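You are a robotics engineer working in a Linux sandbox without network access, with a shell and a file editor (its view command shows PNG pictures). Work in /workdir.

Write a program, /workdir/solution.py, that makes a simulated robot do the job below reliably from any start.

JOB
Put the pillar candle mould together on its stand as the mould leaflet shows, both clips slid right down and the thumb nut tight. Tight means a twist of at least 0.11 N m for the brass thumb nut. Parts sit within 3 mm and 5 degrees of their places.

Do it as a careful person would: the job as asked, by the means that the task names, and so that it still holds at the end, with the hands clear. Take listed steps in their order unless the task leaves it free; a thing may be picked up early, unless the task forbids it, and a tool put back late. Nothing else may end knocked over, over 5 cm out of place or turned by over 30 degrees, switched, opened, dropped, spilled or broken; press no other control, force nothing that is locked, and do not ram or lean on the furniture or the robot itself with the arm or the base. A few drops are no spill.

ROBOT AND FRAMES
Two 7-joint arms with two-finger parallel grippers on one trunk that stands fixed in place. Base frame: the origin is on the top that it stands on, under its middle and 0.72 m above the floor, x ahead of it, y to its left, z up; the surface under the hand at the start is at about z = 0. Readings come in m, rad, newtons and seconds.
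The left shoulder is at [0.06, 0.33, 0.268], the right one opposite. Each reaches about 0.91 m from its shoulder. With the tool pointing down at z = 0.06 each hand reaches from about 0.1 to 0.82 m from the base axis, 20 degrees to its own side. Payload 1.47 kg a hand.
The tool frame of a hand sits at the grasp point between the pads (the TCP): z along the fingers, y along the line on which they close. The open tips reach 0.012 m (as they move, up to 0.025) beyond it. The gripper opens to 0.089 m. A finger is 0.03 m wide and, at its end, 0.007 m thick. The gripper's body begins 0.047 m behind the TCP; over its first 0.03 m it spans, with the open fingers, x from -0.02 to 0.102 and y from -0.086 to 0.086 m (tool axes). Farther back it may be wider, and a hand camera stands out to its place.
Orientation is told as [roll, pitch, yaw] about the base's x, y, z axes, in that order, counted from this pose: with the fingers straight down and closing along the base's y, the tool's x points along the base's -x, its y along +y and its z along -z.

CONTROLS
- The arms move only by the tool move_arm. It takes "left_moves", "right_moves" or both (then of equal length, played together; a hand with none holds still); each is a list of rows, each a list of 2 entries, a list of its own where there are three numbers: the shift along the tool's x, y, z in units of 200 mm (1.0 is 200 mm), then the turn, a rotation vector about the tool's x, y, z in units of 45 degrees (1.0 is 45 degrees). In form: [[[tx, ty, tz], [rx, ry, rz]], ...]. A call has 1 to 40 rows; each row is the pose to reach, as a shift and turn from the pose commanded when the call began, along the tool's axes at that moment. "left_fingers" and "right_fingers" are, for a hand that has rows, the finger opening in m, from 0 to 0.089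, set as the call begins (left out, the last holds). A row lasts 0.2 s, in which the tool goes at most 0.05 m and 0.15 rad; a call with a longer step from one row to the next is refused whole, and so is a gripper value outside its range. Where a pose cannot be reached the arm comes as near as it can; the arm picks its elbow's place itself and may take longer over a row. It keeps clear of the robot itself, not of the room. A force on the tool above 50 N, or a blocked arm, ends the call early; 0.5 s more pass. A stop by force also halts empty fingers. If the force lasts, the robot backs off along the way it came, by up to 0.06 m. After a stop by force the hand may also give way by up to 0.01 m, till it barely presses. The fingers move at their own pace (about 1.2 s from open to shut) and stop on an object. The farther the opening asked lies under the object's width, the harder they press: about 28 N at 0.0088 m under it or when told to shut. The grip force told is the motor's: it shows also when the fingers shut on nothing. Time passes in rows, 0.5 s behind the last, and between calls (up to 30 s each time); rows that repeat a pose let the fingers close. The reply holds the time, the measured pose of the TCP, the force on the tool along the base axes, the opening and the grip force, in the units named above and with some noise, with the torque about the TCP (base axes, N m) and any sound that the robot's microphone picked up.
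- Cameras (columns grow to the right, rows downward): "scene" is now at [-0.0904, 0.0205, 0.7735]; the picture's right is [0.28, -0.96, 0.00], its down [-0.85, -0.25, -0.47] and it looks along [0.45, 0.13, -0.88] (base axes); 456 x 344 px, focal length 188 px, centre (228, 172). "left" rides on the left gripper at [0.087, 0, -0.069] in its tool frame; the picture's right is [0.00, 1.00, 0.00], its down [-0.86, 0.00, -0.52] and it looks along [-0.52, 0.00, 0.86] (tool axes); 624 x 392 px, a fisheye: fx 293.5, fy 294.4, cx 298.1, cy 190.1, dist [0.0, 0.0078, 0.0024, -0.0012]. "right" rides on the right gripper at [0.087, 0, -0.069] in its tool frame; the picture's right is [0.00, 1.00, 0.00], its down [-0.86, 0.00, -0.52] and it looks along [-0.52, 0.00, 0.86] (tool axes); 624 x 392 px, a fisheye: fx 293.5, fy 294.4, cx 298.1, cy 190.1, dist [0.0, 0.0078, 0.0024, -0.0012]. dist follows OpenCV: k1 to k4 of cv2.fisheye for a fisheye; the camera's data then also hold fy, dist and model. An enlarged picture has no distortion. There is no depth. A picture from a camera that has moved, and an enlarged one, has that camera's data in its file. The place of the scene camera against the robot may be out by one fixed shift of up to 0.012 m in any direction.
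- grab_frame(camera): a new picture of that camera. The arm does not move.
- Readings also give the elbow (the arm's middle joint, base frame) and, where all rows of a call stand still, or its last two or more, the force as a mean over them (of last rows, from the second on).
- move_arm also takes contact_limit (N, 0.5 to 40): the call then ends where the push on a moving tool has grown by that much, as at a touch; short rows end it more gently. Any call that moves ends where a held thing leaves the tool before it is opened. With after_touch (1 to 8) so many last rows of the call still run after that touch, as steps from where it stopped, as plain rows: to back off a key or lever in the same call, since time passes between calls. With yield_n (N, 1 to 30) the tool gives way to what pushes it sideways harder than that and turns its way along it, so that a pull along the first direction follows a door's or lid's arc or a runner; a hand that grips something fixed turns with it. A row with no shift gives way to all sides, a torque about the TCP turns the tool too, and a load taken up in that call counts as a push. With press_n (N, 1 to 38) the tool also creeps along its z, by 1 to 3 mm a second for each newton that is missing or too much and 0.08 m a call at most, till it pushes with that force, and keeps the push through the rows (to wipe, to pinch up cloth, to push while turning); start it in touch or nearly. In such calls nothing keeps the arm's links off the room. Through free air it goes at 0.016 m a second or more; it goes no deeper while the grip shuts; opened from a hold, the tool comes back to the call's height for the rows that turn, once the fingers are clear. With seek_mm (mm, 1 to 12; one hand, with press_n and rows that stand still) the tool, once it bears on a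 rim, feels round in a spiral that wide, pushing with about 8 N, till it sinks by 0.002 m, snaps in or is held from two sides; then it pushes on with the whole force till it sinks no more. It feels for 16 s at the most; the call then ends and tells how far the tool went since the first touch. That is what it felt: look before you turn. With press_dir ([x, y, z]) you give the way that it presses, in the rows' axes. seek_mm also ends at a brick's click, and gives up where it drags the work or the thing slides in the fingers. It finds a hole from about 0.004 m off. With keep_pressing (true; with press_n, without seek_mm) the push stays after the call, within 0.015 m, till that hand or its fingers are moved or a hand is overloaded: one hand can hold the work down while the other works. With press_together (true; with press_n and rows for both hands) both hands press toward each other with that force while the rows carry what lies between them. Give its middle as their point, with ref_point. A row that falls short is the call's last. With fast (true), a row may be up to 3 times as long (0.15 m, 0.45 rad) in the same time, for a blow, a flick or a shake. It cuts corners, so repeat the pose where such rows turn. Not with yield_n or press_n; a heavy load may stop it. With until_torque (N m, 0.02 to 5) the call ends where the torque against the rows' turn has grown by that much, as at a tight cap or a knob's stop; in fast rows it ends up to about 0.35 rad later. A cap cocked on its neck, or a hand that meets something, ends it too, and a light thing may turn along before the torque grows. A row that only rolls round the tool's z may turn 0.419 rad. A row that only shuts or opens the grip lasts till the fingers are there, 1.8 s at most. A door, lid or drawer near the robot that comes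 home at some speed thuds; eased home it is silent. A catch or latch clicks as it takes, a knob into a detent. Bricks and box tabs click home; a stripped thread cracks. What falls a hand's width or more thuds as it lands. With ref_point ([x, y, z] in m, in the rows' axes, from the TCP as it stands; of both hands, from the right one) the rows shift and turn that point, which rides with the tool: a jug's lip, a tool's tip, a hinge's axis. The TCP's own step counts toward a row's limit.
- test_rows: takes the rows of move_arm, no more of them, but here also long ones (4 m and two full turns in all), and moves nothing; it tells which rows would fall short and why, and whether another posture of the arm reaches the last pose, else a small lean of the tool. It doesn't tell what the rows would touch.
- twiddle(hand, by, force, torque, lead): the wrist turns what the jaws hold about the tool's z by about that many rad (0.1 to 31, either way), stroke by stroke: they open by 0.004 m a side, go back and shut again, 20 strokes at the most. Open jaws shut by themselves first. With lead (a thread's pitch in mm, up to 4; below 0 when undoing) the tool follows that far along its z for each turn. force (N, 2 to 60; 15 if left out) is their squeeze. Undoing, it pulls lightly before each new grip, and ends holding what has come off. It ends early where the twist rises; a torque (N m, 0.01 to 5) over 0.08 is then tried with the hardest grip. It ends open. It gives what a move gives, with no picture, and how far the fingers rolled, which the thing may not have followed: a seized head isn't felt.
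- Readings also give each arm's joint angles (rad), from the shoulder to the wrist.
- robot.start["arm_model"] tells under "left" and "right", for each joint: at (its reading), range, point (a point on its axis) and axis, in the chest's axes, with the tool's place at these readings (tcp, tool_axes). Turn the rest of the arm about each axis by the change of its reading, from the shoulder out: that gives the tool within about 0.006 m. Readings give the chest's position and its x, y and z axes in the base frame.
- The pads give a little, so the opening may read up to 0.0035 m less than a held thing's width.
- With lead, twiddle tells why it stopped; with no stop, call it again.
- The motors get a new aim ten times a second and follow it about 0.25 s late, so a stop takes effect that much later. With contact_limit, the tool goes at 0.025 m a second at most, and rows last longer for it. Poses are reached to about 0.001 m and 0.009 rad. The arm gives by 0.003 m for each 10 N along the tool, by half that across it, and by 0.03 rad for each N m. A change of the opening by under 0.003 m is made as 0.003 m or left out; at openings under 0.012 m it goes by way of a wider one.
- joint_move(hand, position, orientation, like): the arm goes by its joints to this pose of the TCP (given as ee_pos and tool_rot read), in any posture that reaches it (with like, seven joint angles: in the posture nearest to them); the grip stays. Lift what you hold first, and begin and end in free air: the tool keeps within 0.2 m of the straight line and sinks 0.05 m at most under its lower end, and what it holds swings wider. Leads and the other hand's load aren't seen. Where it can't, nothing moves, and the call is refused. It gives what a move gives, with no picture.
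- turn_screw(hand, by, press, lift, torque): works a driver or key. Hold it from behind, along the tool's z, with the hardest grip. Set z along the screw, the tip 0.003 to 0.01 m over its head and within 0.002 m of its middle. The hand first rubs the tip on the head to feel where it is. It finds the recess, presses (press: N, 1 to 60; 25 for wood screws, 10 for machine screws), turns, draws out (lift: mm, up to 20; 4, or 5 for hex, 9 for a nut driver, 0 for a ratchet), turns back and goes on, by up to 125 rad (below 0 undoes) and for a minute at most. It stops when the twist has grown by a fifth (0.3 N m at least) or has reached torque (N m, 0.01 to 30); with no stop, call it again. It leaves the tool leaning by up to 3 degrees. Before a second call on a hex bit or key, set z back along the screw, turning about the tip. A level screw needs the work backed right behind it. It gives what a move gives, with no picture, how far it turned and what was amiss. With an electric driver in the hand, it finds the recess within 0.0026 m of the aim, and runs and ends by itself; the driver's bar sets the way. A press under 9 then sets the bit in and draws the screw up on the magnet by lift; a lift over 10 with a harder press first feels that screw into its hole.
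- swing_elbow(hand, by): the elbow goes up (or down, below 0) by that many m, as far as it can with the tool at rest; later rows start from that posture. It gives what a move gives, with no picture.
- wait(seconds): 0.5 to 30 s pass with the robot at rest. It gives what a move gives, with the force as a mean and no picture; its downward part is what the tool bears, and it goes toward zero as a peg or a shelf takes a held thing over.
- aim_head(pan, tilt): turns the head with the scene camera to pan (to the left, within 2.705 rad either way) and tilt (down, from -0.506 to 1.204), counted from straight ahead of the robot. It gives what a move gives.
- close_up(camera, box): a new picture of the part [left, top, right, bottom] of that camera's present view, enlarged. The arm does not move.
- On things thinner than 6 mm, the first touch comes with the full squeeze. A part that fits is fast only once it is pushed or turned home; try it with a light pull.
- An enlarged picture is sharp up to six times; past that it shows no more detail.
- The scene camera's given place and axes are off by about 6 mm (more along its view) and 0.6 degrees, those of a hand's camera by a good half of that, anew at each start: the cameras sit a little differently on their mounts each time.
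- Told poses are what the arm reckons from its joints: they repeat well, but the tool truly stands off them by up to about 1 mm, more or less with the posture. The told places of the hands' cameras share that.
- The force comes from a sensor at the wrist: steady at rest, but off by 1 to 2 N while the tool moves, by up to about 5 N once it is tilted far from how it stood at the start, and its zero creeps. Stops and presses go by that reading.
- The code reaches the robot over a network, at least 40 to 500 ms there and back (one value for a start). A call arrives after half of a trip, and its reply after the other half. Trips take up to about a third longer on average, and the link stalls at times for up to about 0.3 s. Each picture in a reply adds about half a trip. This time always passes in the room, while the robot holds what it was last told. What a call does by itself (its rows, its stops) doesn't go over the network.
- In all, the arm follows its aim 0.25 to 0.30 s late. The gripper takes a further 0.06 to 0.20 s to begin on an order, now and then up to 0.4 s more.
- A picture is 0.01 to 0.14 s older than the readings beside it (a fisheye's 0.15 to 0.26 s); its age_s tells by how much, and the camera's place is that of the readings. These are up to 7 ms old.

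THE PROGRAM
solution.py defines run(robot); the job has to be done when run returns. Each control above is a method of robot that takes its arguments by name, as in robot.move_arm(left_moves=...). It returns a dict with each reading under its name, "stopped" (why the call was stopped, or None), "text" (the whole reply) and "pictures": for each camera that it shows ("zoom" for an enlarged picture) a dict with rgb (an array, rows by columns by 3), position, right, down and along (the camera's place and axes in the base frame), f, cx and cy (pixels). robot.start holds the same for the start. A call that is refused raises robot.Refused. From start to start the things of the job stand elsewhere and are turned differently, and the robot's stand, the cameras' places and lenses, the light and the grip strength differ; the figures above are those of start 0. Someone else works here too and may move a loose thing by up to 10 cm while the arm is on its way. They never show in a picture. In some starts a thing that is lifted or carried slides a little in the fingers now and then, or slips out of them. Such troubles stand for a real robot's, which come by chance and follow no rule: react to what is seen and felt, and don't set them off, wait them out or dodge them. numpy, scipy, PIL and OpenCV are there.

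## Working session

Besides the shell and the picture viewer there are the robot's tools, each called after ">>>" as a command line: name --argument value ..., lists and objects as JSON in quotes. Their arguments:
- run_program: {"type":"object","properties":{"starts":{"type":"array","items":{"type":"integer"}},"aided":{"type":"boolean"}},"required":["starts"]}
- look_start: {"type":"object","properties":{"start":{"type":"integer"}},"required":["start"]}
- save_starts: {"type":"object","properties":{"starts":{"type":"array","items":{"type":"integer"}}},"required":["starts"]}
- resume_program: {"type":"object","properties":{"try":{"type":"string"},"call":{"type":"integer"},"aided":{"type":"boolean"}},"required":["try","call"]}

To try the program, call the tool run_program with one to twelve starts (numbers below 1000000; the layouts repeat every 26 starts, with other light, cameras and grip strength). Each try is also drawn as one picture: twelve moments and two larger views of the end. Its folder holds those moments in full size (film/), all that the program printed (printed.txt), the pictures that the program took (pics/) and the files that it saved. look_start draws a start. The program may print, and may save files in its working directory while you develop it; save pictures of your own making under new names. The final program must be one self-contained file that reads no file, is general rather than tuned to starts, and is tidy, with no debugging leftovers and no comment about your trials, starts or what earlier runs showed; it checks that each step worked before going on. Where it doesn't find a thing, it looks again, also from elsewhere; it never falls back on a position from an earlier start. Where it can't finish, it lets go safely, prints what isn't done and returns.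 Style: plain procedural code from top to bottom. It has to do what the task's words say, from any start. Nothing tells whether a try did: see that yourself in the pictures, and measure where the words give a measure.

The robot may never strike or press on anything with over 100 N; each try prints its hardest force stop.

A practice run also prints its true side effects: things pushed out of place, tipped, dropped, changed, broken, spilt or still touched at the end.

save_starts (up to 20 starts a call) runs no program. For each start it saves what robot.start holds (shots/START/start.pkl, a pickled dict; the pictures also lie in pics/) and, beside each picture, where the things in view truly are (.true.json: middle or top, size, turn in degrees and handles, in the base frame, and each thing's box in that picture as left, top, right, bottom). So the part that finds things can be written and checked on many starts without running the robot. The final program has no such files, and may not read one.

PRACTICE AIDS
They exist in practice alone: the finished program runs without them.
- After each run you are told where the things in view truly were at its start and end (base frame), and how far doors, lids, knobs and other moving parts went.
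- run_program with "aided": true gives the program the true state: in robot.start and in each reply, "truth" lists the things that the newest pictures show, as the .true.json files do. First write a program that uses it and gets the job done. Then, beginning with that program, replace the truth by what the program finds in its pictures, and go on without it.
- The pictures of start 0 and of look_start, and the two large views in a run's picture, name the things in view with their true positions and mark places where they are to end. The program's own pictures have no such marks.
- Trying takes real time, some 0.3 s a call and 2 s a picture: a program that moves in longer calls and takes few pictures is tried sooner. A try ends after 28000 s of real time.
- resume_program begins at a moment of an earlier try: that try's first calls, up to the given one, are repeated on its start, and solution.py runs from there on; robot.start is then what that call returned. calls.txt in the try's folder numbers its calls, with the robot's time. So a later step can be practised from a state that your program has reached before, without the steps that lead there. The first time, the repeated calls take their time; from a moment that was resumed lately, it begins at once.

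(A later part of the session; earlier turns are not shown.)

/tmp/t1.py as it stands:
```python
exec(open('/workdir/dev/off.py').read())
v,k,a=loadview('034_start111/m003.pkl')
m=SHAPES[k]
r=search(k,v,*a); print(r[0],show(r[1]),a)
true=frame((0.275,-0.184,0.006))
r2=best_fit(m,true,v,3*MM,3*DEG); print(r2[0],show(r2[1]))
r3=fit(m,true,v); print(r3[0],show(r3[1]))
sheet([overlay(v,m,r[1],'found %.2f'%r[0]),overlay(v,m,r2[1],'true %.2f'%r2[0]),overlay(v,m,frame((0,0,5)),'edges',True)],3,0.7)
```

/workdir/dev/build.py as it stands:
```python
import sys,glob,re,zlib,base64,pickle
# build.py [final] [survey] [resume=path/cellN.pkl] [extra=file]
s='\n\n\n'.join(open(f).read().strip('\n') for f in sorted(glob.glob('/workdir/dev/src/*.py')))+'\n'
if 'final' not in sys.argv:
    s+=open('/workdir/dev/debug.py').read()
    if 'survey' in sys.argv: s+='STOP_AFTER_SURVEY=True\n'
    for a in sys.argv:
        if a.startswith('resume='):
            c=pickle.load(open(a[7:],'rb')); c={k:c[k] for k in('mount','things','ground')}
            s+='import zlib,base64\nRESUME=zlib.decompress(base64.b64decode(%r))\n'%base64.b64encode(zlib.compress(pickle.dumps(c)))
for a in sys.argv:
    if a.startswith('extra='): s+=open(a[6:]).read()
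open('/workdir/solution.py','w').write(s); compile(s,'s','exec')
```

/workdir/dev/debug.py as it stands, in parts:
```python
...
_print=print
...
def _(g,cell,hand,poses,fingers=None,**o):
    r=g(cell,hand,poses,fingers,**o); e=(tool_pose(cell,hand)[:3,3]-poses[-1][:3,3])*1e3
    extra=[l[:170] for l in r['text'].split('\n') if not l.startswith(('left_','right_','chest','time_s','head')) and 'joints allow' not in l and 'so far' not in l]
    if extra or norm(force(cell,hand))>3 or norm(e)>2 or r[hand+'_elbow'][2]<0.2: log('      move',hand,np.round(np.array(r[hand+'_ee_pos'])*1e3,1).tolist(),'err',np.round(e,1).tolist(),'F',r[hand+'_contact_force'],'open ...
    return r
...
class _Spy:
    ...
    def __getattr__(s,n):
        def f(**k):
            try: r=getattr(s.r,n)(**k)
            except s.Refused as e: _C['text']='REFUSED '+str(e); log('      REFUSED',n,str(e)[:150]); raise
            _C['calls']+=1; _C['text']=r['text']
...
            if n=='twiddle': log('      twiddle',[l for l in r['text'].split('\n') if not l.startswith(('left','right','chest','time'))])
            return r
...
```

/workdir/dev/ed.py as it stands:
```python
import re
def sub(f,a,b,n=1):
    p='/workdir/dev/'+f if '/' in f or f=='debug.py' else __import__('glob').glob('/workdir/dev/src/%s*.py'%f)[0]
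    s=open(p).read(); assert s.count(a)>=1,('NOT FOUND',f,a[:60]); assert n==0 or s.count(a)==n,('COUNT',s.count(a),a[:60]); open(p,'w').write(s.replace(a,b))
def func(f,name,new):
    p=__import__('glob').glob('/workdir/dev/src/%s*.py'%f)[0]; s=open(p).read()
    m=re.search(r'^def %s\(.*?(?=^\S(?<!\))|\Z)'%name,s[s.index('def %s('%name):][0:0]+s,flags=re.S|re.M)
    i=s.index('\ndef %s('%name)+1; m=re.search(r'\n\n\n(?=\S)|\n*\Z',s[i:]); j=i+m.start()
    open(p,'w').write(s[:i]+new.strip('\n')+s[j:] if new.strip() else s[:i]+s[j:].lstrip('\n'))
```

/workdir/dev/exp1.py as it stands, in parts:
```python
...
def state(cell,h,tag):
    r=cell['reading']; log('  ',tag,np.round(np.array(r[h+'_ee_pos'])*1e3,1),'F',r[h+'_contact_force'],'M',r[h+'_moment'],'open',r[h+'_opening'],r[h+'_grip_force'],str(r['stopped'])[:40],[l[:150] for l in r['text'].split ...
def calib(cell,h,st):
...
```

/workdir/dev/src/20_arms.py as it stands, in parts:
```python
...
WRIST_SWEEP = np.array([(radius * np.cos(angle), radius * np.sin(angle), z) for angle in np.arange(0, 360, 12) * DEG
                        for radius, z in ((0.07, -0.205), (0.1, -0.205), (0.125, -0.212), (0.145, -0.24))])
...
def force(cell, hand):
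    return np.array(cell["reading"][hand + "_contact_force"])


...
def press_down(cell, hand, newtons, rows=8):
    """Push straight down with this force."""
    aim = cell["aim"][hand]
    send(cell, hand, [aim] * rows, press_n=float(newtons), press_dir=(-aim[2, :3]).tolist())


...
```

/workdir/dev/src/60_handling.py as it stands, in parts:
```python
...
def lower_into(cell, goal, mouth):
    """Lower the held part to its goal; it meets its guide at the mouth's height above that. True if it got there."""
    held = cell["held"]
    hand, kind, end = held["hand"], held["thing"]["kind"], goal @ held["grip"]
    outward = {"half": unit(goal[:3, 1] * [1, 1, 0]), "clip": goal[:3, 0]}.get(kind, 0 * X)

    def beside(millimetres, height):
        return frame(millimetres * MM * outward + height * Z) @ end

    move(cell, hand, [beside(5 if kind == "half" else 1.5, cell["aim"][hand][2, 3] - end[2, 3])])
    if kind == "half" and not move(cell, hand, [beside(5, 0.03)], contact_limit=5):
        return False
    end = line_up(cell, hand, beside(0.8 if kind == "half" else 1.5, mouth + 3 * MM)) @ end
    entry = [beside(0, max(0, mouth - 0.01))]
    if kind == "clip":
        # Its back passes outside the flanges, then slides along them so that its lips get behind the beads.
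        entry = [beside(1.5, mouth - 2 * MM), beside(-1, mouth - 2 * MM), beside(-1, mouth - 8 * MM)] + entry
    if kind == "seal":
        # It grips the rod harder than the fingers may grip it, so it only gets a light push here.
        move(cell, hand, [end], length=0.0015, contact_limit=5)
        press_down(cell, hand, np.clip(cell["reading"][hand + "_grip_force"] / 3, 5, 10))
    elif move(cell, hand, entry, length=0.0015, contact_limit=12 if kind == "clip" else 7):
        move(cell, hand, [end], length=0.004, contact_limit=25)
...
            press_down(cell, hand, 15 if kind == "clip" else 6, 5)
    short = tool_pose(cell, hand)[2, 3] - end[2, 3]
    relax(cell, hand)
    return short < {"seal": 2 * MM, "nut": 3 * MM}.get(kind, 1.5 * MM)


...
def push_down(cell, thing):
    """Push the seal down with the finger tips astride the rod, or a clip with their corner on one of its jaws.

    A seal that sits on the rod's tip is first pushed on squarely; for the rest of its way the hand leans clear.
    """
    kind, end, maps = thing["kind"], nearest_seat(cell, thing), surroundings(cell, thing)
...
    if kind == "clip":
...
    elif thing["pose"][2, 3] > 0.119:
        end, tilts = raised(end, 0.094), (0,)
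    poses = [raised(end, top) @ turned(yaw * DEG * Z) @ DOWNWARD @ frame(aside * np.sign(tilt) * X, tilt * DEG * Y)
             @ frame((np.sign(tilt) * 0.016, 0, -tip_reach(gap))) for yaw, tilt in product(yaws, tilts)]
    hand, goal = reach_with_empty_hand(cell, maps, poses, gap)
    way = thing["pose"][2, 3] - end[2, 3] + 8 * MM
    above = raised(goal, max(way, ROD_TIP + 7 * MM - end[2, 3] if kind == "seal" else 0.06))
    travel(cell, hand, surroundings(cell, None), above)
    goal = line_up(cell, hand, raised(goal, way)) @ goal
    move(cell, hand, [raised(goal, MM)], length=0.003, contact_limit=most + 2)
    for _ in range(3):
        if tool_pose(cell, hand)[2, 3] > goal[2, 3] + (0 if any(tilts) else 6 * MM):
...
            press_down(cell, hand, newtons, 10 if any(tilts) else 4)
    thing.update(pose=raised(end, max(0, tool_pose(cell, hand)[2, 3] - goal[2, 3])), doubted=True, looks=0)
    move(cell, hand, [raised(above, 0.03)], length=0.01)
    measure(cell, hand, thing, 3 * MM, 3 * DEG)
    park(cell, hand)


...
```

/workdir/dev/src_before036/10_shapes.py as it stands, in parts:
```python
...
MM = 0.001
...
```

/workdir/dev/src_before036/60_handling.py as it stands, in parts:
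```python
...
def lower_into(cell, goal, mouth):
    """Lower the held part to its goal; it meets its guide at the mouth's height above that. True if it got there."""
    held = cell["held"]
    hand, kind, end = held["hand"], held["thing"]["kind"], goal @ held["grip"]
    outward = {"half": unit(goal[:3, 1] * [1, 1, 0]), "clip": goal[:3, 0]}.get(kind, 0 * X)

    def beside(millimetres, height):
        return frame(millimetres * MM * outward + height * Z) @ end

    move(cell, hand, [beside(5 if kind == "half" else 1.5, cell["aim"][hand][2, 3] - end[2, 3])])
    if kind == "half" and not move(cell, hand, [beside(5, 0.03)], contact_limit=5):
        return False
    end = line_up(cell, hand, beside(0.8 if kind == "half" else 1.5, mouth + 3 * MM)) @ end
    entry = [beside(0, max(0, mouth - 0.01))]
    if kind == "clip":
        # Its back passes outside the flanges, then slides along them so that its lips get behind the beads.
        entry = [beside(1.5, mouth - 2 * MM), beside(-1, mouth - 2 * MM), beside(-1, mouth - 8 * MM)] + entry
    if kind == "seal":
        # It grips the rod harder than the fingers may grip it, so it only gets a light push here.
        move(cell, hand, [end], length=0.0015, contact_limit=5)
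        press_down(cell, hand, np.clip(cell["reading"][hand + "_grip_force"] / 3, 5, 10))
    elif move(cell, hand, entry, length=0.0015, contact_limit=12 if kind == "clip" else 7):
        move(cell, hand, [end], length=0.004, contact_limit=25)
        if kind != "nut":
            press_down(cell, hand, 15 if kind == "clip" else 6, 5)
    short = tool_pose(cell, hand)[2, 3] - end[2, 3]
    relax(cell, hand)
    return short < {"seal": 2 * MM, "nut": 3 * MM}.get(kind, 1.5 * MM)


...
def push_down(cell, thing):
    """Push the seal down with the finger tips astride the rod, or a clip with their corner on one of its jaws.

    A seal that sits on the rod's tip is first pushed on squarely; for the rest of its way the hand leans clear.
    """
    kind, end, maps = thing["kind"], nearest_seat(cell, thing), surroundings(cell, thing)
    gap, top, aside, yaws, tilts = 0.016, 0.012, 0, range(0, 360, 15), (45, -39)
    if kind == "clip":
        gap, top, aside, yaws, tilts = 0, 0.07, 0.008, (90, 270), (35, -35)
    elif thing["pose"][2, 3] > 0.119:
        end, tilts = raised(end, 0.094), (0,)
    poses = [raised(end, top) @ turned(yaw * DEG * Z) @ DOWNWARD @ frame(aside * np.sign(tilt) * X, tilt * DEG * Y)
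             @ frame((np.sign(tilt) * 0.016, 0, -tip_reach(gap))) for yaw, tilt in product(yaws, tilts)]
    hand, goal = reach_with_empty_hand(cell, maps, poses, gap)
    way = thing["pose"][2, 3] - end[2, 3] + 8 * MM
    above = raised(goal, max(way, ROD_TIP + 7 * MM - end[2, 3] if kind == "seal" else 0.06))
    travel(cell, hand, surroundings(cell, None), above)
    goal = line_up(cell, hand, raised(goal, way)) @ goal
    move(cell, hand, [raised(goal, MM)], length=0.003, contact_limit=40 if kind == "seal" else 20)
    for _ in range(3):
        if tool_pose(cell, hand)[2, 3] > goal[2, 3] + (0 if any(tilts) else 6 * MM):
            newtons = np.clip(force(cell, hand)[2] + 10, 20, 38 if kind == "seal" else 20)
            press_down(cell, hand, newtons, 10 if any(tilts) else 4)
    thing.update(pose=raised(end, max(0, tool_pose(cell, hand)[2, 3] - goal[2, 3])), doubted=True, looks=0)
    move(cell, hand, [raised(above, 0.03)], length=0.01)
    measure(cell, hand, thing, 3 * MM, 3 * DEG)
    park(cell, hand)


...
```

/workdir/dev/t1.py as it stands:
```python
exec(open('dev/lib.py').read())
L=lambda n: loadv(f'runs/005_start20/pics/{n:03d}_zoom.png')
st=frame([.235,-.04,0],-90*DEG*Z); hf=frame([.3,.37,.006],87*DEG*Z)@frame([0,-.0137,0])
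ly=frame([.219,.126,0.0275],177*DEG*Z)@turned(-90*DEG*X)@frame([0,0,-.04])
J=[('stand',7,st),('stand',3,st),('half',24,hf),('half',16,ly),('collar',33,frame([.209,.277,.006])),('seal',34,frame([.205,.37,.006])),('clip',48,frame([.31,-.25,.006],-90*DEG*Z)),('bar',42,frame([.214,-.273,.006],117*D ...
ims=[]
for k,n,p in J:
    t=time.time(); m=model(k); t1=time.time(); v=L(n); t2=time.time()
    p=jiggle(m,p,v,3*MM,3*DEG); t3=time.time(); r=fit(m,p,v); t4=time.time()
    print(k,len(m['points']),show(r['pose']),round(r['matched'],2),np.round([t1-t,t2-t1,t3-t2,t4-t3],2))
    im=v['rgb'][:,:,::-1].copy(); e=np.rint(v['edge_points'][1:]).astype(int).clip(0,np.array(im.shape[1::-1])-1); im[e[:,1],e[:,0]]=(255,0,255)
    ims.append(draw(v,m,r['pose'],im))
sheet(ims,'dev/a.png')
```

View /tmp/a.png

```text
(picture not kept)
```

```bash
cd /workdir && grep -c "WRIST_SWEEP\|right_way_round" dev/src/*.py | tr '\n' ' ' && cat > /tmp/e2.py <<'E'
import sys; sys.path.insert(0,'/workdir/dev')
from ed import *
sub('60','''        if kind != "nut":
            press_down(cell, hand, 15 if kind == "clip" else 6, 5)
''','''        if held["goal"][2, 3] < held["seat"][2, 3] + 3 * MM:
            press_down(cell, hand, 15 if kind == "clip" else 6, 5)
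''')
sub('60','''    gap, top, aside, yaws, tilts = 0.016, 0.012, 0, range(0, 360, 15), (45, -39)
    if kind == "clip":
        gap, top, aside, yaws, tilts = 0, 0.07, 0.008, (90, 270), (35, -35)
''','''    gap, top, aside, yaws, tilts, least, most = 0.016, 0.012, 0, range(0, 360, 15), (45, -39), 20, 38
    if kind == "clip":
        gap, top, aside, yaws, tilts, least, most = 0, 0.07, 0.008, (90, 270), (35, -35), 6, 20
''')
sub('60','''contact_limit=40 if kind == "seal" else 20)''','''contact_limit=most + 2)''')
sub('60','''            newtons = np.clip(force(cell, hand)[2] + 10, 20, 38 if kind == "seal" else 20)
            press_down(cell, hand, newtons, 10 if any(tilts) else 4)
''','''            newtons = np.clip(force(cell, hand)[2] + min(least, 10), least, most)
            press_down(cell, hand, newtons, 10 if any(tilts) else 4)
''')
E
python3 /tmp/e2.py && python3 - <<'E'
import re
s=open('/workdir/dev/debug.py').read()
s=s.replace("""and 'joints allow' not in l]""","""and 'joints allow' not in l and 'so far' not in l]""")
s=s.replace("""            _C['calls']+=1; _C['text']=r['text']
""","""            _C['calls']+=1; _C['text']=r['text']
            if 'leant' in r['text']: _print('LEANT at call',_C['calls'],n)
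""")
open('/workdir/dev/debug.py','w').write(s)
E
python3 dev/build.py && awk 'length>120' dev/src/*.py; python3 /tmp/t1.py
```

```text
dev/src/10_shapes.py:0 dev/src/15_parts.py:0 dev/src/20_arms.py:1 dev/src/30_edges.py:2 dev/src/40_seeing.py:1 dev/src/45_ground.py:0 dev/src/50_planning.py:2 dev/src/60_handling.py:0 dev/src/70_job.py:0 0.9732229160074749 [273.6, -183.1, 6.2] [-3.8, 13.6, -21.1] (array([ 0.05, -0.3 , -0.95]), 0.003, np.float64(0.015036247800066148))
0.9724171604261943 [273.5, -183.1, 6.2] [2.0, 14.0, 2.9]
0.9724171604261943 [273.5, -183.1, 6.2] [2.0, 14.0, 2.9]
```

>>> run_program --starts '[59,111,137,147,163,80,119,122]'

```text
start 59: the program ran to its end; ended at 1037 s after 546 calls; force stops 0; side effects: none; picture: runs/036_start59/film.png
truly, at the start (base frame, m): red rubber seal middle [0.275, -0.184, 0.012], turned 173.0 degrees; mould half middle [0.121, 0.004, 0.046], turned 69.0 degrees; blue mould clip middle [0.25, -0.635, 0.041], turned -80.0 degrees; mould half middle [0.262, -0.048, 0.046], turned 0.0 degrees; blue mould clip middle [0.239, -0.571, 0.041], turned -80.0 degrees; yellow pouring collar middle [0.14, -0.093, 0.019], turned -126.0 degrees; centring bar middle [0.124, -0.684, 0.011], turned -58.0 degrees; brass thumb nut middle [0.18, -0.703, 0.012], turned 10.0 degrees; mould clip board middle [0.201, -0.643, 0.012], turned -80.0 degrees; mould shell board middle [0.197, -0.084, 0.003], turned -95.0 degrees; drilled craft stick middle [0.27, 0.148, 0.015], turned -90.0 degrees; drilled craft stick middle [0.27, 0.196, 0.015], turned -90.0 degrees; sticky-footed wick middle [0.15, 0.151, 0.037], turned 0.0 degrees; stick board middle [0.27, 0.22, 0.007], turned -90.0 degrees; drilled craft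 stick middle [0.27, 0.244, 0.015], turned -90.0 degrees; sticky-footed wick middle [0.15, 0.197, 0.037], turned 0.0 degrees
truly, at the end (base frame, m): red rubber seal middle [0.186, -0.39, 0.02], turned 138.0 degrees; mould half middle [0.199, -0.39, 0.054], turned -89.0 degrees; blue mould clip middle [0.185, -0.352, 0.057], turned 88.0 degrees; mould half middle [0.171, -0.391, 0.054], turned 91.0 degrees; blue mould clip middle [0.185, -0.428, 0.057], turned -90.0 degrees; yellow pouring collar middle [0.186, -0.391, 0.099], turned 147.0 degrees; centring bar middle [0.185, -0.39, 0.117], turned -90.0 degrees; brass thumb nut middle [0.185, -0.39, 0.128], turned 19.0 degrees; drilled craft stick middle [0.27, 0.292, 0.015], turned -90.0 degrees; mould stand middle [0.185, -0.39, 0.066], turned -90.0 degrees; pouring board middle [0.2, 0.5, 0.009], turned -90.0 degrees; drilled craft stick middle [0.27, 0.244, 0.015], turned -90.0 degrees; sticky-footed wick middle [0.15, 0.289, 0.037], turned 0.0 degrees; stick board middle [0.27, 0.22, 0.007], turned -90.0 degrees; drilled craft stick middle [0.27, 0.196, 0.015], turned -90.0 degrees; sticky-footed wick middle [0.15, 0.243, 0.037], turned 0.0 degrees
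Setback: the seal is not between the fingers.
Setback: a part slipped out of the fingers on the way.
Setback: the half did not come up with the hand.
Setback: there is no way to grip the clip.
The mould is assembled and the nut is tight.

start 111: the program ran to its end; ended at 868 s after 325 calls; force stops 0; side effects: none; picture: runs/036_start111/film.png
truly, at the start (base frame, m): red rubber seal middle [0.275, -0.184, 0.012], turned 173.0 degrees; mould half middle [0.121, 0.004, 0.046], turned 69.0 degrees; blue mould clip middle [0.25, -0.635, 0.041], turned -80.0 degrees; mould half middle [0.262, -0.048, 0.046], turned 0.0 degrees; blue mould clip middle [0.239, -0.571, 0.041], turned -80.0 degrees; yellow pouring collar middle [0.14, -0.093, 0.019], turned -126.0 degrees; centring bar middle [0.124, -0.684, 0.011], turned -58.0 degrees; brass thumb nut middle [0.18, -0.703, 0.012], turned 10.0 degrees; mould clip board middle [0.201, -0.643, 0.012], turned -80.0 degrees; drilled craft stick middle [0.27, 0.148, 0.015], turned -90.0 degrees; drilled craft stick middle [0.27, 0.196, 0.015], turned -90.0 degrees; mould shell board middle [0.197, -0.084, 0.003], turned -95.0 degrees; mould stand middle [0.185, -0.39, 0.066], turned -90.0 degrees
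truly, at the end (base frame, m): red rubber seal middle [0.186, -0.39, 0.02], turned 157.0 degrees; mould half middle [0.199, -0.39, 0.054], turned -90.0 degrees; blue mould clip middle [0.185, -0.352, 0.057], turned 90.0 degrees; mould half middle [0.171, -0.391, 0.054], turned 90.0 degrees; blue mould clip middle [0.186, -0.428, 0.057], turned -90.0 degrees; yellow pouring collar middle [0.185, -0.39, 0.099], turned -165.0 degrees; centring bar middle [0.185, -0.39, 0.117], turned -90.0 degrees; brass thumb nut middle [0.185, -0.39, 0.128], turned 39.0 degrees; drilled craft stick middle [0.27, 0.292, 0.015], turned -90.0 degrees; mould stand middle [0.185, -0.39, 0.066], turned -90.0 degrees; pouring board middle [0.2, 0.5, 0.009], turned -90.0 degrees; drilled craft stick middle [0.27, 0.244, 0.015], turned -90.0 degrees; sticky-footed wick middle [0.15, 0.289, 0.037], turned 0.0 degrees; stick board middle [0.27, 0.22, 0.007], turned -90.0 degrees; drilled craft stick middle [0.27, 0.196, 0.015], turned -90.0 degrees; sticky-footed wick middle [0.15, 0.243, 0.037], turned 0.0 degrees
The mould is assembled and the nut is tight.

start 137: the program ran to its end; ended at 755 s after 317 calls; force stops 0; side effects: none; picture: runs/036_start137/film.png
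truly, at the start (base frame, m): red rubber seal middle [0.275, -0.184, 0.012], turned 173.0 degrees; mould half middle [0.121, 0.004, 0.046], turned 69.0 degrees; blue mould clip middle [0.25, -0.635, 0.041], turned -80.0 degrees; mould half middle [0.262, -0.048, 0.046], turned 0.0 degrees; blue mould clip middle [0.239, -0.571, 0.041], turned -80.0 degrees; yellow pouring collar middle [0.14, -0.093, 0.019], turned -126.0 degrees; centring bar middle [0.124, -0.684, 0.011], turned -58.0 degrees; brass thumb nut middle [0.18, -0.703, 0.012], turned 10.0 degrees; mould shell board middle [0.197, -0.084, 0.003], turned -95.0 degrees; drilled craft stick middle [0.27, 0.148, 0.015], turned -90.0 degrees; mould clip board middle [0.201, -0.643, 0.012], turned -80.0 degrees; drilled craft stick middle [0.27, 0.196, 0.015], turned -90.0 degrees; stick board middle [0.27, 0.22, 0.007], turned -90.0 degrees; sticky-footed wick middle [0.15, 0.151, 0.037], turned 0.0 degrees; drilled craft stick middle [0.27, 0.244, 0.015], turned -90.0 degrees; sticky-footed wick middle [0.15, 0.197, 0.037], turned 0.0 degrees
truly, at the end (base frame, m): red rubber seal middle [0.185, -0.39, 0.02], turned 122.0 degrees; mould half middle [0.199, -0.39, 0.054], turned -89.0 degrees; blue mould clip middle [0.184, -0.352, 0.057], turned 91.0 degrees; mould half middle [0.171, -0.391, 0.054], turned 91.0 degrees; blue mould clip middle [0.185, -0.428, 0.057], turned -90.0 degrees; yellow pouring collar middle [0.185, -0.39, 0.099], turned 121.0 degrees; centring bar middle [0.185, -0.39, 0.117], turned -90.0 degrees; brass thumb nut middle [0.185, -0.39, 0.128], turned 19.0 degrees; drilled craft stick middle [0.27, 0.292, 0.015], turned -90.0 degrees; mould stand middle [0.185, -0.39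, 0.066], turned -90.0 degrees; pouring board middle [0.2, 0.5, 0.009], turned -90.0 degrees; drilled craft stick middle [0.27, 0.244, 0.015], turned -90.0 degrees; sticky-footed wick middle [0.15, 0.289, 0.037], turned 0.0 degrees; stick board middle [0.27, 0.22, 0.007], turned -90.0 degrees; drilled craft stick middle [0.27, 0.196, 0.015], turned -90.0 degrees; sticky-footed wick middle [0.15, 0.243, 0.037], turned 0.0 degrees
The mould is assembled and the nut is tight.

start 147: the program ran to its end; ended at 781 s after 326 calls; force stops 0; side effects: none; picture: runs/036_start147/film.png
truly, at the start (base frame, m): red rubber seal middle [0.296, -0.204, 0.012], turned 165.0 degrees; mould half middle [0.192, -0.05, 0.046], turned -125.0 degrees; blue mould clip middle [0.293, -0.643, 0.041], turned -81.0 degrees; mould half middle [0.316, -0.062, 0.046], turned 171.0 degrees; blue mould clip middle [0.282, -0.578, 0.041], turned -81.0 degrees; yellow pouring collar middle [0.172, -0.225, 0.016], turned -56.0 degrees; centring bar middle [0.225, -0.61, 0.011], turned 179.0 degrees; brass thumb nut middle [0.184, -0.755, 0.012], turned 50.0 degrees; drilled craft stick middle [0.32, 0.098, 0.015], turned -90.0 degrees; mould clip board middle [0.244, -0.651, 0.012], turned -81.0 degrees; drilled craft stick middle [0.32, 0.146, 0.015], turned -90.0 degrees; mould shell board middle [0.266, -0.13, 0.003], turned -92.0 degrees; stick board middle [0.32, 0.17, 0.007], turned -90.0 degrees; drilled craft stick middle [0.32, 0.194, 0.015], turned -90.0 degrees; sticky-footed wick middle [0.2, 0.101, 0.037], turned 0.0 degrees; drilled craft stick middle [0.32, 0.242, 0.015], turned -90.0 degrees
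truly, at the end (base frame, m): red rubber seal middle [0.236, -0.44, 0.02], turned 103.0 degrees; mould half middle [0.249, -0.44, 0.054], turned -90.0 degrees; blue mould clip middle [0.235, -0.402, 0.057], turned 90.0 degrees; mould half middle [0.222, -0.44, 0.054], turned 90.0 degrees; blue mould clip middle [0.236, -0.478, 0.057], turned -90.0 degrees; yellow pouring collar middle [0.236, -0.44, 0.099], turned 177.0 degrees; centring bar middle [0.236, -0.44, 0.117], turned 90.0 degrees; brass thumb nut middle [0.235, -0.44, 0.128], turned 68.0 degrees; pouring board middle [0.25, 0.45, 0.009], turned -90.0 degrees; mould stand middle [0.235, -0.44, 0.066], turned -90.0 degrees; drilled craft stick middle [0.32, 0.242, 0.015], turned -90.0 degrees; sticky-footed wick middle [0.2, 0.239, 0.037], turned 0.0 degrees; drilled craft stick middle [0.32, 0.194, 0.015], turned -90.0 degrees; mould clip board middle [0.244, -0.651, 0.012], turned -81.0 degrees; sticky-footed wick middle [0.2, 0.193, 0.037], turned 0.0 degrees; stick board middle [0.32, 0.17, 0.007], turned -90.0 degrees
Setback: the collar is not between the fingers.
The mould is assembled and the nut is tight.

start 163: the program ran to its end; ended at 1148 s after 460 calls; force stops 0; side effects: none; picture: runs/036_start163/film.png
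truly, at the start (base frame, m): red rubber seal middle [0.275, -0.184, 0.012], turned 173.0 degrees; mould half middle [0.121, 0.004, 0.046], turned 69.0 degrees; blue mould clip middle [0.25, -0.635, 0.041], turned -80.0 degrees; mould half middle [0.262, -0.048, 0.046], turned 0.0 degrees; blue mould clip middle [0.239, -0.571, 0.041], turned -80.0 degrees; yellow pouring collar middle [0.14, -0.093, 0.019], turned -126.0 degrees; centring bar middle [0.124, -0.684, 0.011], turned -58.0 degrees; brass thumb nut middle [0.18, -0.703, 0.012], turned 10.0 degrees; drilled craft stick middle [0.27, 0.148, 0.015], turned -90.0 degrees; mould shell board middle [0.197, -0.084, 0.003], turned -95.0 degrees; drilled craft stick middle [0.27, 0.196, 0.015], turned -90.0 degrees; mould clip board middle [0.201, -0.643, 0.012], turned -80.0 degrees; stick board middle [0.27, 0.22, 0.007], turned -90.0 degrees; drilled craft stick middle [0.27, 0.244, 0.015], turned -90.0 degrees; drilled craft stick middle [0.27, 0.292, 0.015], turned -90.0 degrees
truly, at the end (base frame, m): red rubber seal middle [0.185, -0.39, 0.02], turned 147.0 degrees; mould half middle [0.171, -0.39, 0.054], turned 91.0 degrees; blue mould clip middle [0.184, -0.352, 0.057], turned 90.0 degrees; mould half middle [0.199, -0.39, 0.054], turned -89.0 degrees; blue mould clip middle [0.185, -0.428, 0.057], turned -90.0 degrees; yellow pouring collar middle [0.185, -0.39, 0.099], turned 116.0 degrees; centring bar middle [0.185, -0.39, 0.117], turned -90.0 degrees; brass thumb nut middle [0.185, -0.39, 0.128], turned 43.0 degrees; drilled craft stick middle [0.27, 0.292, 0.015], turned -90.0 degrees; mould stand middle [0.185, -0.39, 0.066], turned -90.0 degrees; pouring board middle [0.2, 0.5, 0.009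], turned -90.0 degrees; drilled craft stick middle [0.27, 0.244, 0.015], turned -90.0 degrees; sticky-footed wick middle [0.15, 0.289, 0.037], turned 0.0 degrees; stick board middle [0.27, 0.22, 0.007], turned -90.0 degrees; drilled craft stick middle [0.27, 0.196, 0.015], turned -90.0 degrees; sticky-footed wick middle [0.15, 0.243, 0.037], turned 0.0 degrees
Setback: a part slipped out of the fingers on the way.
Setback: a part slipped out of the fingers on the way.
The mould is assembled and the nut is tight.

start 80: the program ran to its end; ended at 1062 s after 496 calls; force stops 0; side effects: none; picture: runs/036_start80/film.png
truly, at the start (base frame, m): red rubber seal middle [0.225, 0.317, 0.012], turned -175.0 degrees; mould half middle [0.193, 0.442, 0.015], turned 179.0 degrees; blue mould clip middle [0.311, -0.236, 0.041], turned -87.0 degrees; mould half middle [0.154, 0.185, 0.017], turned -55.0 degrees; blue mould clip middle [0.308, -0.171, 0.041], turned -87.0 degrees; yellow pouring collar middle [0.334, 0.245, 0.019], turned 55.0 degrees; centring bar middle [0.218, -0.278, 0.011], turned -53.0 degrees; brass thumb nut middle [0.196, -0.368, 0.006], turned 62.0 degrees; mould leaflet middle [0.532, -0.31, 0.133], turned -86.0 degrees; mould stand middle [0.235, -0.04, 0.066], turned -90.0 degrees; mould clip board middle [0.261, -0.238, 0.012], turned -87.0 degrees; mould shell board middle [0.266, 0.295, 0.003], turned -87.0 degrees
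truly, at the end (base frame, m): red rubber seal middle [0.235, -0.04, 0.02], turned 115.0 degrees; mould half middle [0.222, -0.04, 0.054], turned 90.0 degrees; blue mould clip middle [0.235, -0.002, 0.057], turned 89.0 degrees; mould half middle [0.249, -0.04, 0.054], turned -90.0 degrees; blue mould clip middle [0.236, -0.078, 0.057], turned -90.0 degrees; yellow pouring collar middle [0.235, -0.04, 0.099], turned 16.0 degrees; centring bar middle [0.235, -0.04, 0.117], turned -90.0 degrees; brass thumb nut middle [0.235, -0.04, 0.128], turned 177.0 degrees; drilled craft stick middle [0.32, 0.498, 0.015], turned -90.0 degrees; sticky-footed wick middle [0.2, 0.501, 0.037], turned 0.0 degrees; drilled craft stick middle [0.32, 0.546, 0.015], turned -90.0 degrees; mould leaflet middle [0.532, -0.31, 0.133], turned -86.0 degrees; sticky-footed wick middle [0.2, 0.547, 0.037], turned 0.0 degrees; mould shell board middle [0.266, 0.295, 0.003], turned -87.0 degrees; stick board middle [0.32, 0.57, 0.007], turned -90.0 degrees; drilled craft stick middle [0.32, 0.594, 0.015], turned -90.0 degrees
Setback: the seal is not between the fingers.
Setback: a part slipped out of the fingers on the way.
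The mould is assembled and the nut is tight.

start 119: the program ran to its end; ended at 1271 s after 629 calls; force stops 0; side effects: none; picture: runs/036_start119/film.png
truly, at the start (base frame, m): red rubber seal middle [0.298, 0.165, 0.01], turned -150.0 degrees; mould half middle [0.148, 0.425, 0.014], turned -127.0 degrees; blue mould clip middle [0.309, -0.255, 0.041], turned -86.0 degrees; mould half middle [0.227, 0.242, 0.046], turned 174.0 degrees; blue mould clip middle [0.304, -0.19, 0.041], turned -86.0 degrees; yellow pouring collar middle [0.329, 0.242, 0.019], turned -90.0 degrees; centring bar middle [0.335, -0.369, 0.008], turned 5.0 degrees; brass thumb nut middle [0.218, -0.362, 0.012], turned -75.0 degrees; mould leaflet middle [0.537, -0.274, 0.133], turned -86.0 degrees; mould stand middle [0.235, -0.04, 0.066], turned -90.0 degrees; mould clip board middle [0.259, -0.258, 0.012], turned -86.0 degrees; mould shell board middle [0.26, 0.285, 0.003], turned -90.0 degrees
truly, at the end (base frame, m): red rubber seal middle [0.235, -0.04, 0.02], turned -120.0 degrees; mould half middle [0.222, -0.041, 0.054], turned 90.0 degrees; blue mould clip middle [0.235, -0.002, 0.057], turned 90.0 degrees; mould half middle [0.249, -0.041, 0.054], turned -90.0 degrees; blue mould clip middle [0.234, -0.079, 0.057], turned -90.0 degrees; yellow pouring collar middle [0.235, -0.04, 0.099], turned -136.0 degrees; centring bar middle [0.235, -0.04, 0.117], turned 90.0 degrees; brass thumb nut middle [0.235, -0.04, 0.128], turned 18.0 degrees; drilled craft stick middle [0.32, 0.498, 0.015], turned -90.0 degrees; sticky-footed wick middle [0.2, 0.501, 0.037], turned 0.0 degrees; drilled craft stick middle [0.32, 0.546, 0.015], turned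 -90.0 degrees; sticky-footed wick middle [0.2, 0.547, 0.037], turned 0.0 degrees; stick board middle [0.32, 0.57, 0.007], turned -90.0 degrees; mould shell board middle [0.26, 0.285, 0.003], turned -90.0 degrees; mould leaflet middle [0.537, -0.274, 0.133], turned -86.0 degrees; drilled craft stick middle [0.32, 0.594, 0.015], turned -90.0 degrees
Setback: there is no way to grip the half.
Setback: the half is not between the fingers.
Setback: the half did not come up with the hand.
Setback: the half did not come up with the hand.
Setback: a part slipped out of the fingers on the way.
Setback: a part slipped out of the fingers on the way.
The mould is assembled and the nut is tight.

start 122: the program ran to its end; ended at 936 s after 359 calls; force stops 0; side effects: none; picture: runs/036_start122/film.png
truly, at the start (base frame, m): red rubber seal middle [0.357, 0.165, 0.012], turned -153.0 degrees; mould half middle [0.217, 0.3, 0.046], turned -155.0 degrees; blue mould clip middle [0.31, -0.3, 0.041], turned -90.0 degrees; mould half middle [0.329, 0.209, 0.027], turned -12.0 degrees; blue mould clip middle [0.31, -0.235, 0.041], turned -90.0 degrees; yellow pouring collar middle [0.226, 0.21, 0.019], turned -96.0 degrees; centring bar middle [0.289, -0.366, 0.011], turned 107.0 degrees; brass thumb nut middle [0.203, -0.419, 0.006], turned 50.0 degrees; mould leaflet middle [0.532, -0.33, 0.133], turned -82.0 degrees; mould stand middle [0.235, -0.09, 0.066], turned -90.0 degrees; mould clip board middle [0.26, -0.3, 0.012], turned -90.0 degrees; mould shell board middle [0.273, 0.211, 0.003], turned -96.0 degrees
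truly, at the end (base frame, m): red rubber seal middle [0.235, -0.09, 0.02], turned 160.0 degrees; mould half middle [0.249, -0.091, 0.054], turned -90.0 degrees; blue mould clip middle [0.235, -0.053, 0.057], turned 90.0 degrees; mould half middle [0.221, -0.091, 0.054], turned 90.0 degrees; blue mould clip middle [0.235, -0.128, 0.057], turned -90.0 degrees; yellow pouring collar middle [0.235, -0.091, 0.099], turned -144.0 degrees; centring bar middle [0.235, -0.09, 0.117], turned -90.0 degrees; brass thumb nut middle [0.235, -0.09, 0.128], turned 153.0 degrees; drilled craft stick middle [0.32, 0.448, 0.015], turned -90.0 degrees; drilled craft stick middle [0.32, 0.496, 0.015], turned -90.0 degrees; sticky-footed wick middle [0.2, 0.451, 0.037], turned 0.0 degrees; sticky-footed wick middle [0.2, 0.497, 0.037], turned 0.0 degrees; drilled craft stick middle [0.32, 0.544, 0.015], turned -90.0 degrees; mould leaflet middle [0.532, -0.33, 0.133], turned -82.0 degrees; stick board middle [0.32, 0.52, 0.007], turned -90.0 degrees; sticky-footed wick middle [0.2, 0.543, 0.037], turned 0.0 degrees
The mould is assembled and the nut is tight.
```

```bash
cd /workdir; grep -c leant runs/036*/log.txt | tr '\n' ' '; grep -h "TRACE" runs/036*/log.txt; grep -B22 -A3 "no way to grip the clip" runs/036_start59/log.txt | cut -c1-200; df -h /workdir | tail -1
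```

```text
runs/036_start111/log.txt:0 runs/036_start119/log.txt:0 runs/036_start122/log.txt:0 runs/036_start137/log.txt:0 runs/036_start147/log.txt:0 runs/036_start163/log.txt:0 runs/036_start59/log.txt:0 runs/036_start80/log.txt:0 [323]       refused right 3 right hand would fall short: row 2, 3 (row 2: the arm would meet the robot's body; short by 0.009 m and 0.209 rad; no clear posture reaches the last pose from here; it does
[324]       refused right 6 right hand would fall short: row 5, 6 (row 5: the arm would meet the robot's body; short by 0.024 m and 0.244 rad; no clear posture reaches the last pose from here; it does
[325]       refused right 3 right hand would fall short: row 2, 3 (row 2: the arm would meet the robot's body; short by 0.011 m and 0.262 rad; no clear posture reaches the last pose from here; it does
[326]       refused right 5 right hand would fall short: row 3, 4, 5 (row 3: the arm would meet the robot's body; short by 0.03 m and 0.419 rad; no clear posture reaches the last pose from here)
[329]     m086 clip  0.77 d=7.7mm 2.8deg [191.0, -349.9, 23.8] [-1.7, -0.7, 87.6]  
[330] fitting_plan clip [191.0, -349.9, 23.8] [-1.7, -0.7, 87.6] 0.6s NONE
[330] shifting_plan clip [191.0, -349.9, 23.8] [-1.7, -0.7, 87.6] 0.4s NONE
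[330]   look_from right (-32, 0.21)
[334]     m087 search clip 0.86 v=0.8 [185.1, -353.0, 19.8] [-0.2, -0.1, 85.9] 0.5s
[334]   look_from right (12, 0.21)
[337]   look_from right (62, 0.24)
[340]   look_from right (25, 0.42)
[343]   look_from right (-10, 0.42)
[346]   look_from right (-40, 0.42)
[349]   look_from right (-68, 0.3)
[353]   look_from left (-32, 0.21)
[356]   look_from left (12, 0.21)
[359]   look_from left (62, 0.24)
[362]   look_from left (25, 0.42)
[365]   look_from left (-10, 0.42)
[368]   look_from left (-40, 0.42)
[371]   look_from left (-68, 0.3)
[375] PRINT Setback: there is no way to grip the clip.
[375]   recover
[375] ADVANCE clip t=591.0 real=577
[375]   inspect
/dev/vda        252G  8.8G   73G  11% /
```

```bash
cd /workdir && grep -E "_plan|PRINT|search half" runs/036_start119/log.txt | cut -c1-210 | head -40;  grep -E "_plan|PRINT" runs/036_start59/log.txt | cut -c1-210 | head -30
```

```text
[45]     m006 search half 0.47 v=0.9 [304.7, -238.7, 21.4] [-72.8, -1.8, 3.0] 1.3s
[55]     m009 search half 0.90 v=1.0 [228.5, 256.1, 7.7] [-0.4, -0.1, 173.7] 0.6s
[56]     m010 search half 0.34 v=1.0 [21.0, -7.3, 16.8] [-81.4, -0.4, 89.3] 0.8s
[57]     m011 search half 0.76 v=1.0 [180.4, 399.6, 1.8] [89.9, -0.1, -126.7] 1.0s
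[66] fitting_plan seal [297.2, 166.4, 4.3] [8.9, -0.1, 0.0] 3.0s left w 49 grip [-0.0, 3.7, 25.5] [180.0, -10.0, -90.0] goal [234.4, -40.0, 128.6] [0.0, 0.0, 29.9] tilts [1, 10]
[119] fitting_plan half [228.5, 256.1, 7.7] [-0.4, -0.1, 173.7] 11.7s left w 80 grip [0.0, 6.5, 68.5] [180.0, 15.0, 90.0] goal [234.7, -40.0, 15.4] [-3.0, 0.0, -90.1] tilts [15, 18]
[143] fitting_plan half [180.7, 399.8, 0.6] [90.0, -0.0, -126.7] 0.0s NONE
[143] shifting_plan half [180.7, 399.8, 0.6] [90.0, -0.0, -126.7] 0.8s NONE
[147]     m028 search half 0.71 v=1.0 [180.5, 400.2, 2.1] [90.1, -0.3, -126.8] 0.7s
[188] PRINT Setback: there is no way to grip the half.
[221] fitting_plan half [179.6, 401.1, 0.0] [89.9, -0.2, -126.8] 0.0s NONE
[222] shifting_plan half [179.6, 401.1, 0.0] [89.9, -0.2, -126.8] 1.3s left w 80 grip [-6.7, 34.4, 40.0] [-90.0, 0.0, -170.0] goal [519.5, 290.9, -0.2] [90.0, 0.0, -150.0] tilts [10, 10]
[241] fitting_plan half [518.9, 291.2, -0.6] [90.0, -0.5, -150.0] 0.0s NONE
[242] shifting_plan half [518.9, 291.2, -0.6] [90.0, -0.5, -150.0] 0.7s left w 80 grip [-0.0, 23.6, 68.0] [-180.0, 60.0, 90.0] goal [506.5, 337.7, 0.0] [0.0, 0.0, 150.0] tilts [30, 60]
[248] PRINT Setback: the half is not between the fingers.
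[259]     m046 search half 0.84 v=1.0 [427.9, 283.6, 0.6] [89.9, 4.8, -156.0] 0.5s
[278] fitting_plan half [427.7, 284.0, -0.6] [89.1, 1.1, -155.9] 0.0s NONE
[279] shifting_plan half [427.7, 284.0, -0.6] [89.1, 1.1, -155.9] 0.7s left w 80 grip [-0.0, 23.2, 66.3] [-180.0, 55.0, 90.0] goal [479.1, 315.1, 0.0] [0.0, 0.0, 165.0] tilts [34, 55]
[289] PRINT Setback: the half did not come up with the hand.
[308]     m060 search half 0.42 v=1.0 [298.1, -225.6, -18.5] [-74.6, -4.4, 0.6] 1.2s
[317]     m062 search half 0.79 v=1.0 [427.1, 281.6, -0.1] [90.3, 0.4, -147.6] 0.7s
[322] fitting_plan half [426.7, 282.1, -0.2] [89.1, -1.3, -147.4] 0.0s NONE
[323] shifting_plan half [426.7, 282.1, -0.2] [89.1, -1.3, -147.4] 0.7s left w 80 grip [-0.0, 23.8, 55.6] [180.0, -50.0, -90.0] goal [485.4, 191.4, 0.0] [0.0, 0.0, 135.0] tilts [39, 50]
[333] PRINT Setback: the half did not come up with the hand.
[352]     m072 search half 0.44 v=1.0 [341.5, -192.5, 31.7] [-85.3, 10.8, 95.8] 1.1s
[361]     m074 search half 0.36 v=1.0 [-65.2, -7.7, 18.8] [-81.8, 1.3, -89.0] 0.8s
[362]     m075 search half 0.78 v=1.0 [427.3, 279.0, -0.2] [90.2, 0.4, -147.4] 0.9s
[367] fitting_plan half [427.1, 279.5, -0.6] [89.1, -1.4, -147.3] 0.0s NONE
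[368] shifting_plan half [427.1, 279.5, -0.6] [89.1, -1.4, -147.3] 0.7s left w 80 grip [-0.0, 23.8, 55.6] [-180.0, 50.0, 90.0] goal [485.4, 191.4, 0.0] [0.0, 0.0, 135.0] tilts [39, 50]
[389] fitting_plan half [485.6, 191.8, 0.4] [-0.2, -0.1, 135.1] 1.8s left w 80 grip [0.0, 13.9, 83.5] [180.0, 10.0, -90.0] goal [234.2, -40.0, 15.4] [-3.0, 0.0, 89.9] tilts [10, 7]
[416] fitting_plan clip [303.7, -190.1, 5.5] [-0.1, -0.1, -85.9] 6.8s right w 19 grip [11.2, 0.0, 60.1] [-180.0, -5.0, -180.0] goal [234.4, -77.8, 22.1] [0.0, 0.0, -90.1] tilts [5, 5]
[442] fitting_plan clip [308.1, -254.7, 6.0] [-0.1, -0.3, -86.3] 3.5s right w 19 grip [13.4, 0.0, 59.0] [180.0, 10.0, 0.0] goal [234.5, -2.2, 22.1] [0.0, 0.0, 89.9] tilts [10, 10]
[468] fitting_plan collar [328.7, 242.4, 6.3] [0.1, 0.1, -0.0] 3.3s left w 59 grip [-0.0, -0.0, 30.0] [-180.0, 0.0, -15.0] goal [234.4, -40.0, 87.1] [0.0, 0.0, -45.1] tilts [0, 0]
[477] PRINT Setback: a part slipped out of the fingers on the way.
[503] fitting_plan collar [289.5, 90.1, 0.0] [0.8, -0.7, -6.7] 2.5s left w 59 grip [-0.0, -0.0, 30.0] [180.0, 0.0, -45.0] goal [234.4, -40.0, 87.1] [0.0, 0.0, -15.1] tilts [1, 0]
[529] fitting_plan bar [334.4, -363.7, 7.9] [90.4, 0.0, 4.6] 0.0s NONE
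[531] shifting_plan bar [334.4, -363.7, 7.9] [90.4, 0.0, 4.6] 3.5s right w 76 grip [-0.0, 16.1, 12.5] [180.0, -65.0, -90.0] goal [427.5, 82.6, 4.6] [35.0, 0.0, 180.0] tilts [25, 30]
[541] PRINT Setback: a part slipped out of the fingers on the way.
[563] fitting_plan bar [453.9, 62.0, 0.6] [-0.4, 0.0, 144.4] 2.2s left w 16 grip [0.0, 0.0, 26.5] [-180.0, 0.0, -180.0] goal [234.4, -40.0, 112.1] [0.0, 0.0, 89.9] tilts [0, 0]
[587] fitting_plan nut [218.3, -361.2, 7.7] [-0.6, 0.1, 9.6] 3.0s right w 26 grip [-0.6, 1.0, 29.1] [-180.0, 20.0, -60.0] goal [234.4, -40.0, 126.1] [0.0, 0.0, 119.9] tilts [20, 20]
[52] fitting_plan seal [273.0, -183.6, 5.7] [3.8, 13.8, 10.5] 5.9s right w 49 grip [-3.2, 0.9, 24.2] [180.0, 5.0, -15.0] goal [184.9, -389.9, 128.6] [0.0, 0.0, -14.9] tilts [19, 5]
[59] PRINT Setback: the seal is not between the fingers.
[83] fitting_plan seal [359.9, -219.2, 0.4] [-0.1, -0.0, 3.5] 2.6s right w 49 grip [-0.0, 0.0, 24.8] [180.0, 0.0, 15.0] goal [184.9, -389.9, 128.6] [0.0, 0.0, -44.9] tilts [0, 0]
[93] PRINT Setback: a part slipped out of the fingers on the way.
[117] fitting_plan seal [311.9, -342.5, 0.4] [-0.2, 0.2, -0.9] 2.5s right w 49 grip [0.0, 0.0, 24.8] [180.0, 0.0, 0.0] goal [184.9, -389.9, 128.6] [0.0, 0.0, -29.9] tilts [0, 0]
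[159] fitting_plan half [261.9, -62.2, 6.6] [0.0, -0.0, 0.5] 8.6s right w 80 grip [0.0, -2.1, 81.8] [180.0, 25.0, -90.0] goal [184.6, -389.9, 15.4] [-3.0, 0.0, 90.1] tilts [25, 22]
[183] fitting_plan half [134.1, -1.3, 5.8] [0.5, -0.2, 69.4] 0.6s NONE
[184] shifting_plan half [134.1, -1.3, 5.8] [0.5, -0.2, 69.4] 8.8s left w 80 grip [0.0, 3.6, 48.4] [180.0, -5.0, -90.0] goal [396.5, -166.7, 0.0] [0.0, 0.0, -30.0] tilts [4, 5]
[203] fitting_plan half [396.7, -167.3, 0.3] [0.5, -0.1, -29.9] 1.2s right w 80 grip [-0.0, 17.2, 77.0] [-180.0, 10.0, 90.0] goal [185.1, -389.9, 15.4] [-3.0, 0.0, -89.9] tilts [9, 13]
[210] PRINT Setback: the half did not come up with the hand.
[236] fitting_plan half [386.1, -178.9, 0.3] [-0.1, -0.3, -28.0] 1.3s right w 80 grip [-0.0, 20.1, 74.8] [-180.0, 30.0, 90.0] goal [185.1, -389.9, 15.4] [-3.0, 0.0, -89.9] tilts [30, 33]
[260] fitting_plan clip [240.5, -570.3, 10.0] [0.1, -0.1, -80.3] 5.6s right w 19 grip [15.4, 0.0, 57.8] [180.0, 15.0, 0.0] goal [184.9, -427.7, 22.1] [0.0, 0.0, -89.9] tilts [15, 15]
[286] fitting_plan clip [249.5, -634.2, 5.6] [-0.0, -0.2, -80.0] 3.1s right w 12 grip [0.0, -6.7, 85.0] [180.0, 15.0, -90.0] goal [184.8, -352.1, 39.1] [0.0, 0.0, 90.1] tilts [15, 15]
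[330] fitting_plan clip [191.0, -349.9, 23.8] [-1.7, -0.7, 87.6] 0.6s NONE
[330] shifting_plan clip [191.0, -349.9, 23.8] [-1.7, -0.7, 87.6] 0.4s NONE
[375] PRINT Setback: there is no way to grip the clip.
[398] fitting_plan clip [184.2, -351.0, 20.9] [0.5, -0.4, 85.9] 0.6s NONE
[400] shifting_plan clip [184.2, -351.0, 20.9] [0.5, -0.4, 85.9] 2.8s right w 19 grip [30.2, 0.0, 62.2] [180.0, 55.0, -0.0] goal [379.5, -346.5, 0.0] [0.0, 0.0, 120.0] tilts [55, 55]
[420] fitting_plan clip [379.9, -346.3, -0.4] [0.2, 0.1, 119.7] 2.8s right w 12 grip [0.0, -6.7, 85.0] [180.0, 15.0, -90.0] goal [184.8, -352.1, 39.1] [0.0, 0.0, 90.1] tilts [15, 15]
[452] fitting_plan collar [139.8, -94.0, 5.7] [-0.0, 0.1, -2.4] 3.5s right w 59 grip [-0.0, 4.2, 31.5] [180.0, 15.0, 90.0] goal [184.9, -389.9, 87.1] [0.0, 0.0, -89.9] tilts [15, 15]
[476] fitting_plan bar [124.6, -684.0, 6.0] [0.8, -0.3, 121.9] 4.2s right w 16 grip [-9.4, 0.0, 29.7] [-180.0, 10.0, -180.0] goal [184.9, -389.9, 112.1] [0.0, 0.0, 90.1] tilts [10, 10]
[501] fitting_plan nut [180.7, -701.8, 6.8] [0.1, 0.0, 2.3] 3.0s right w 26 grip [0.9, -1.6, 27.3] [180.0, 5.0, -60.0] goal [184.9, -389.9, 126.1] [0.0, 0.0, 30.1] tilts [5, 5]
[546] PRINT The mould is assembled and the nut is tight.
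```

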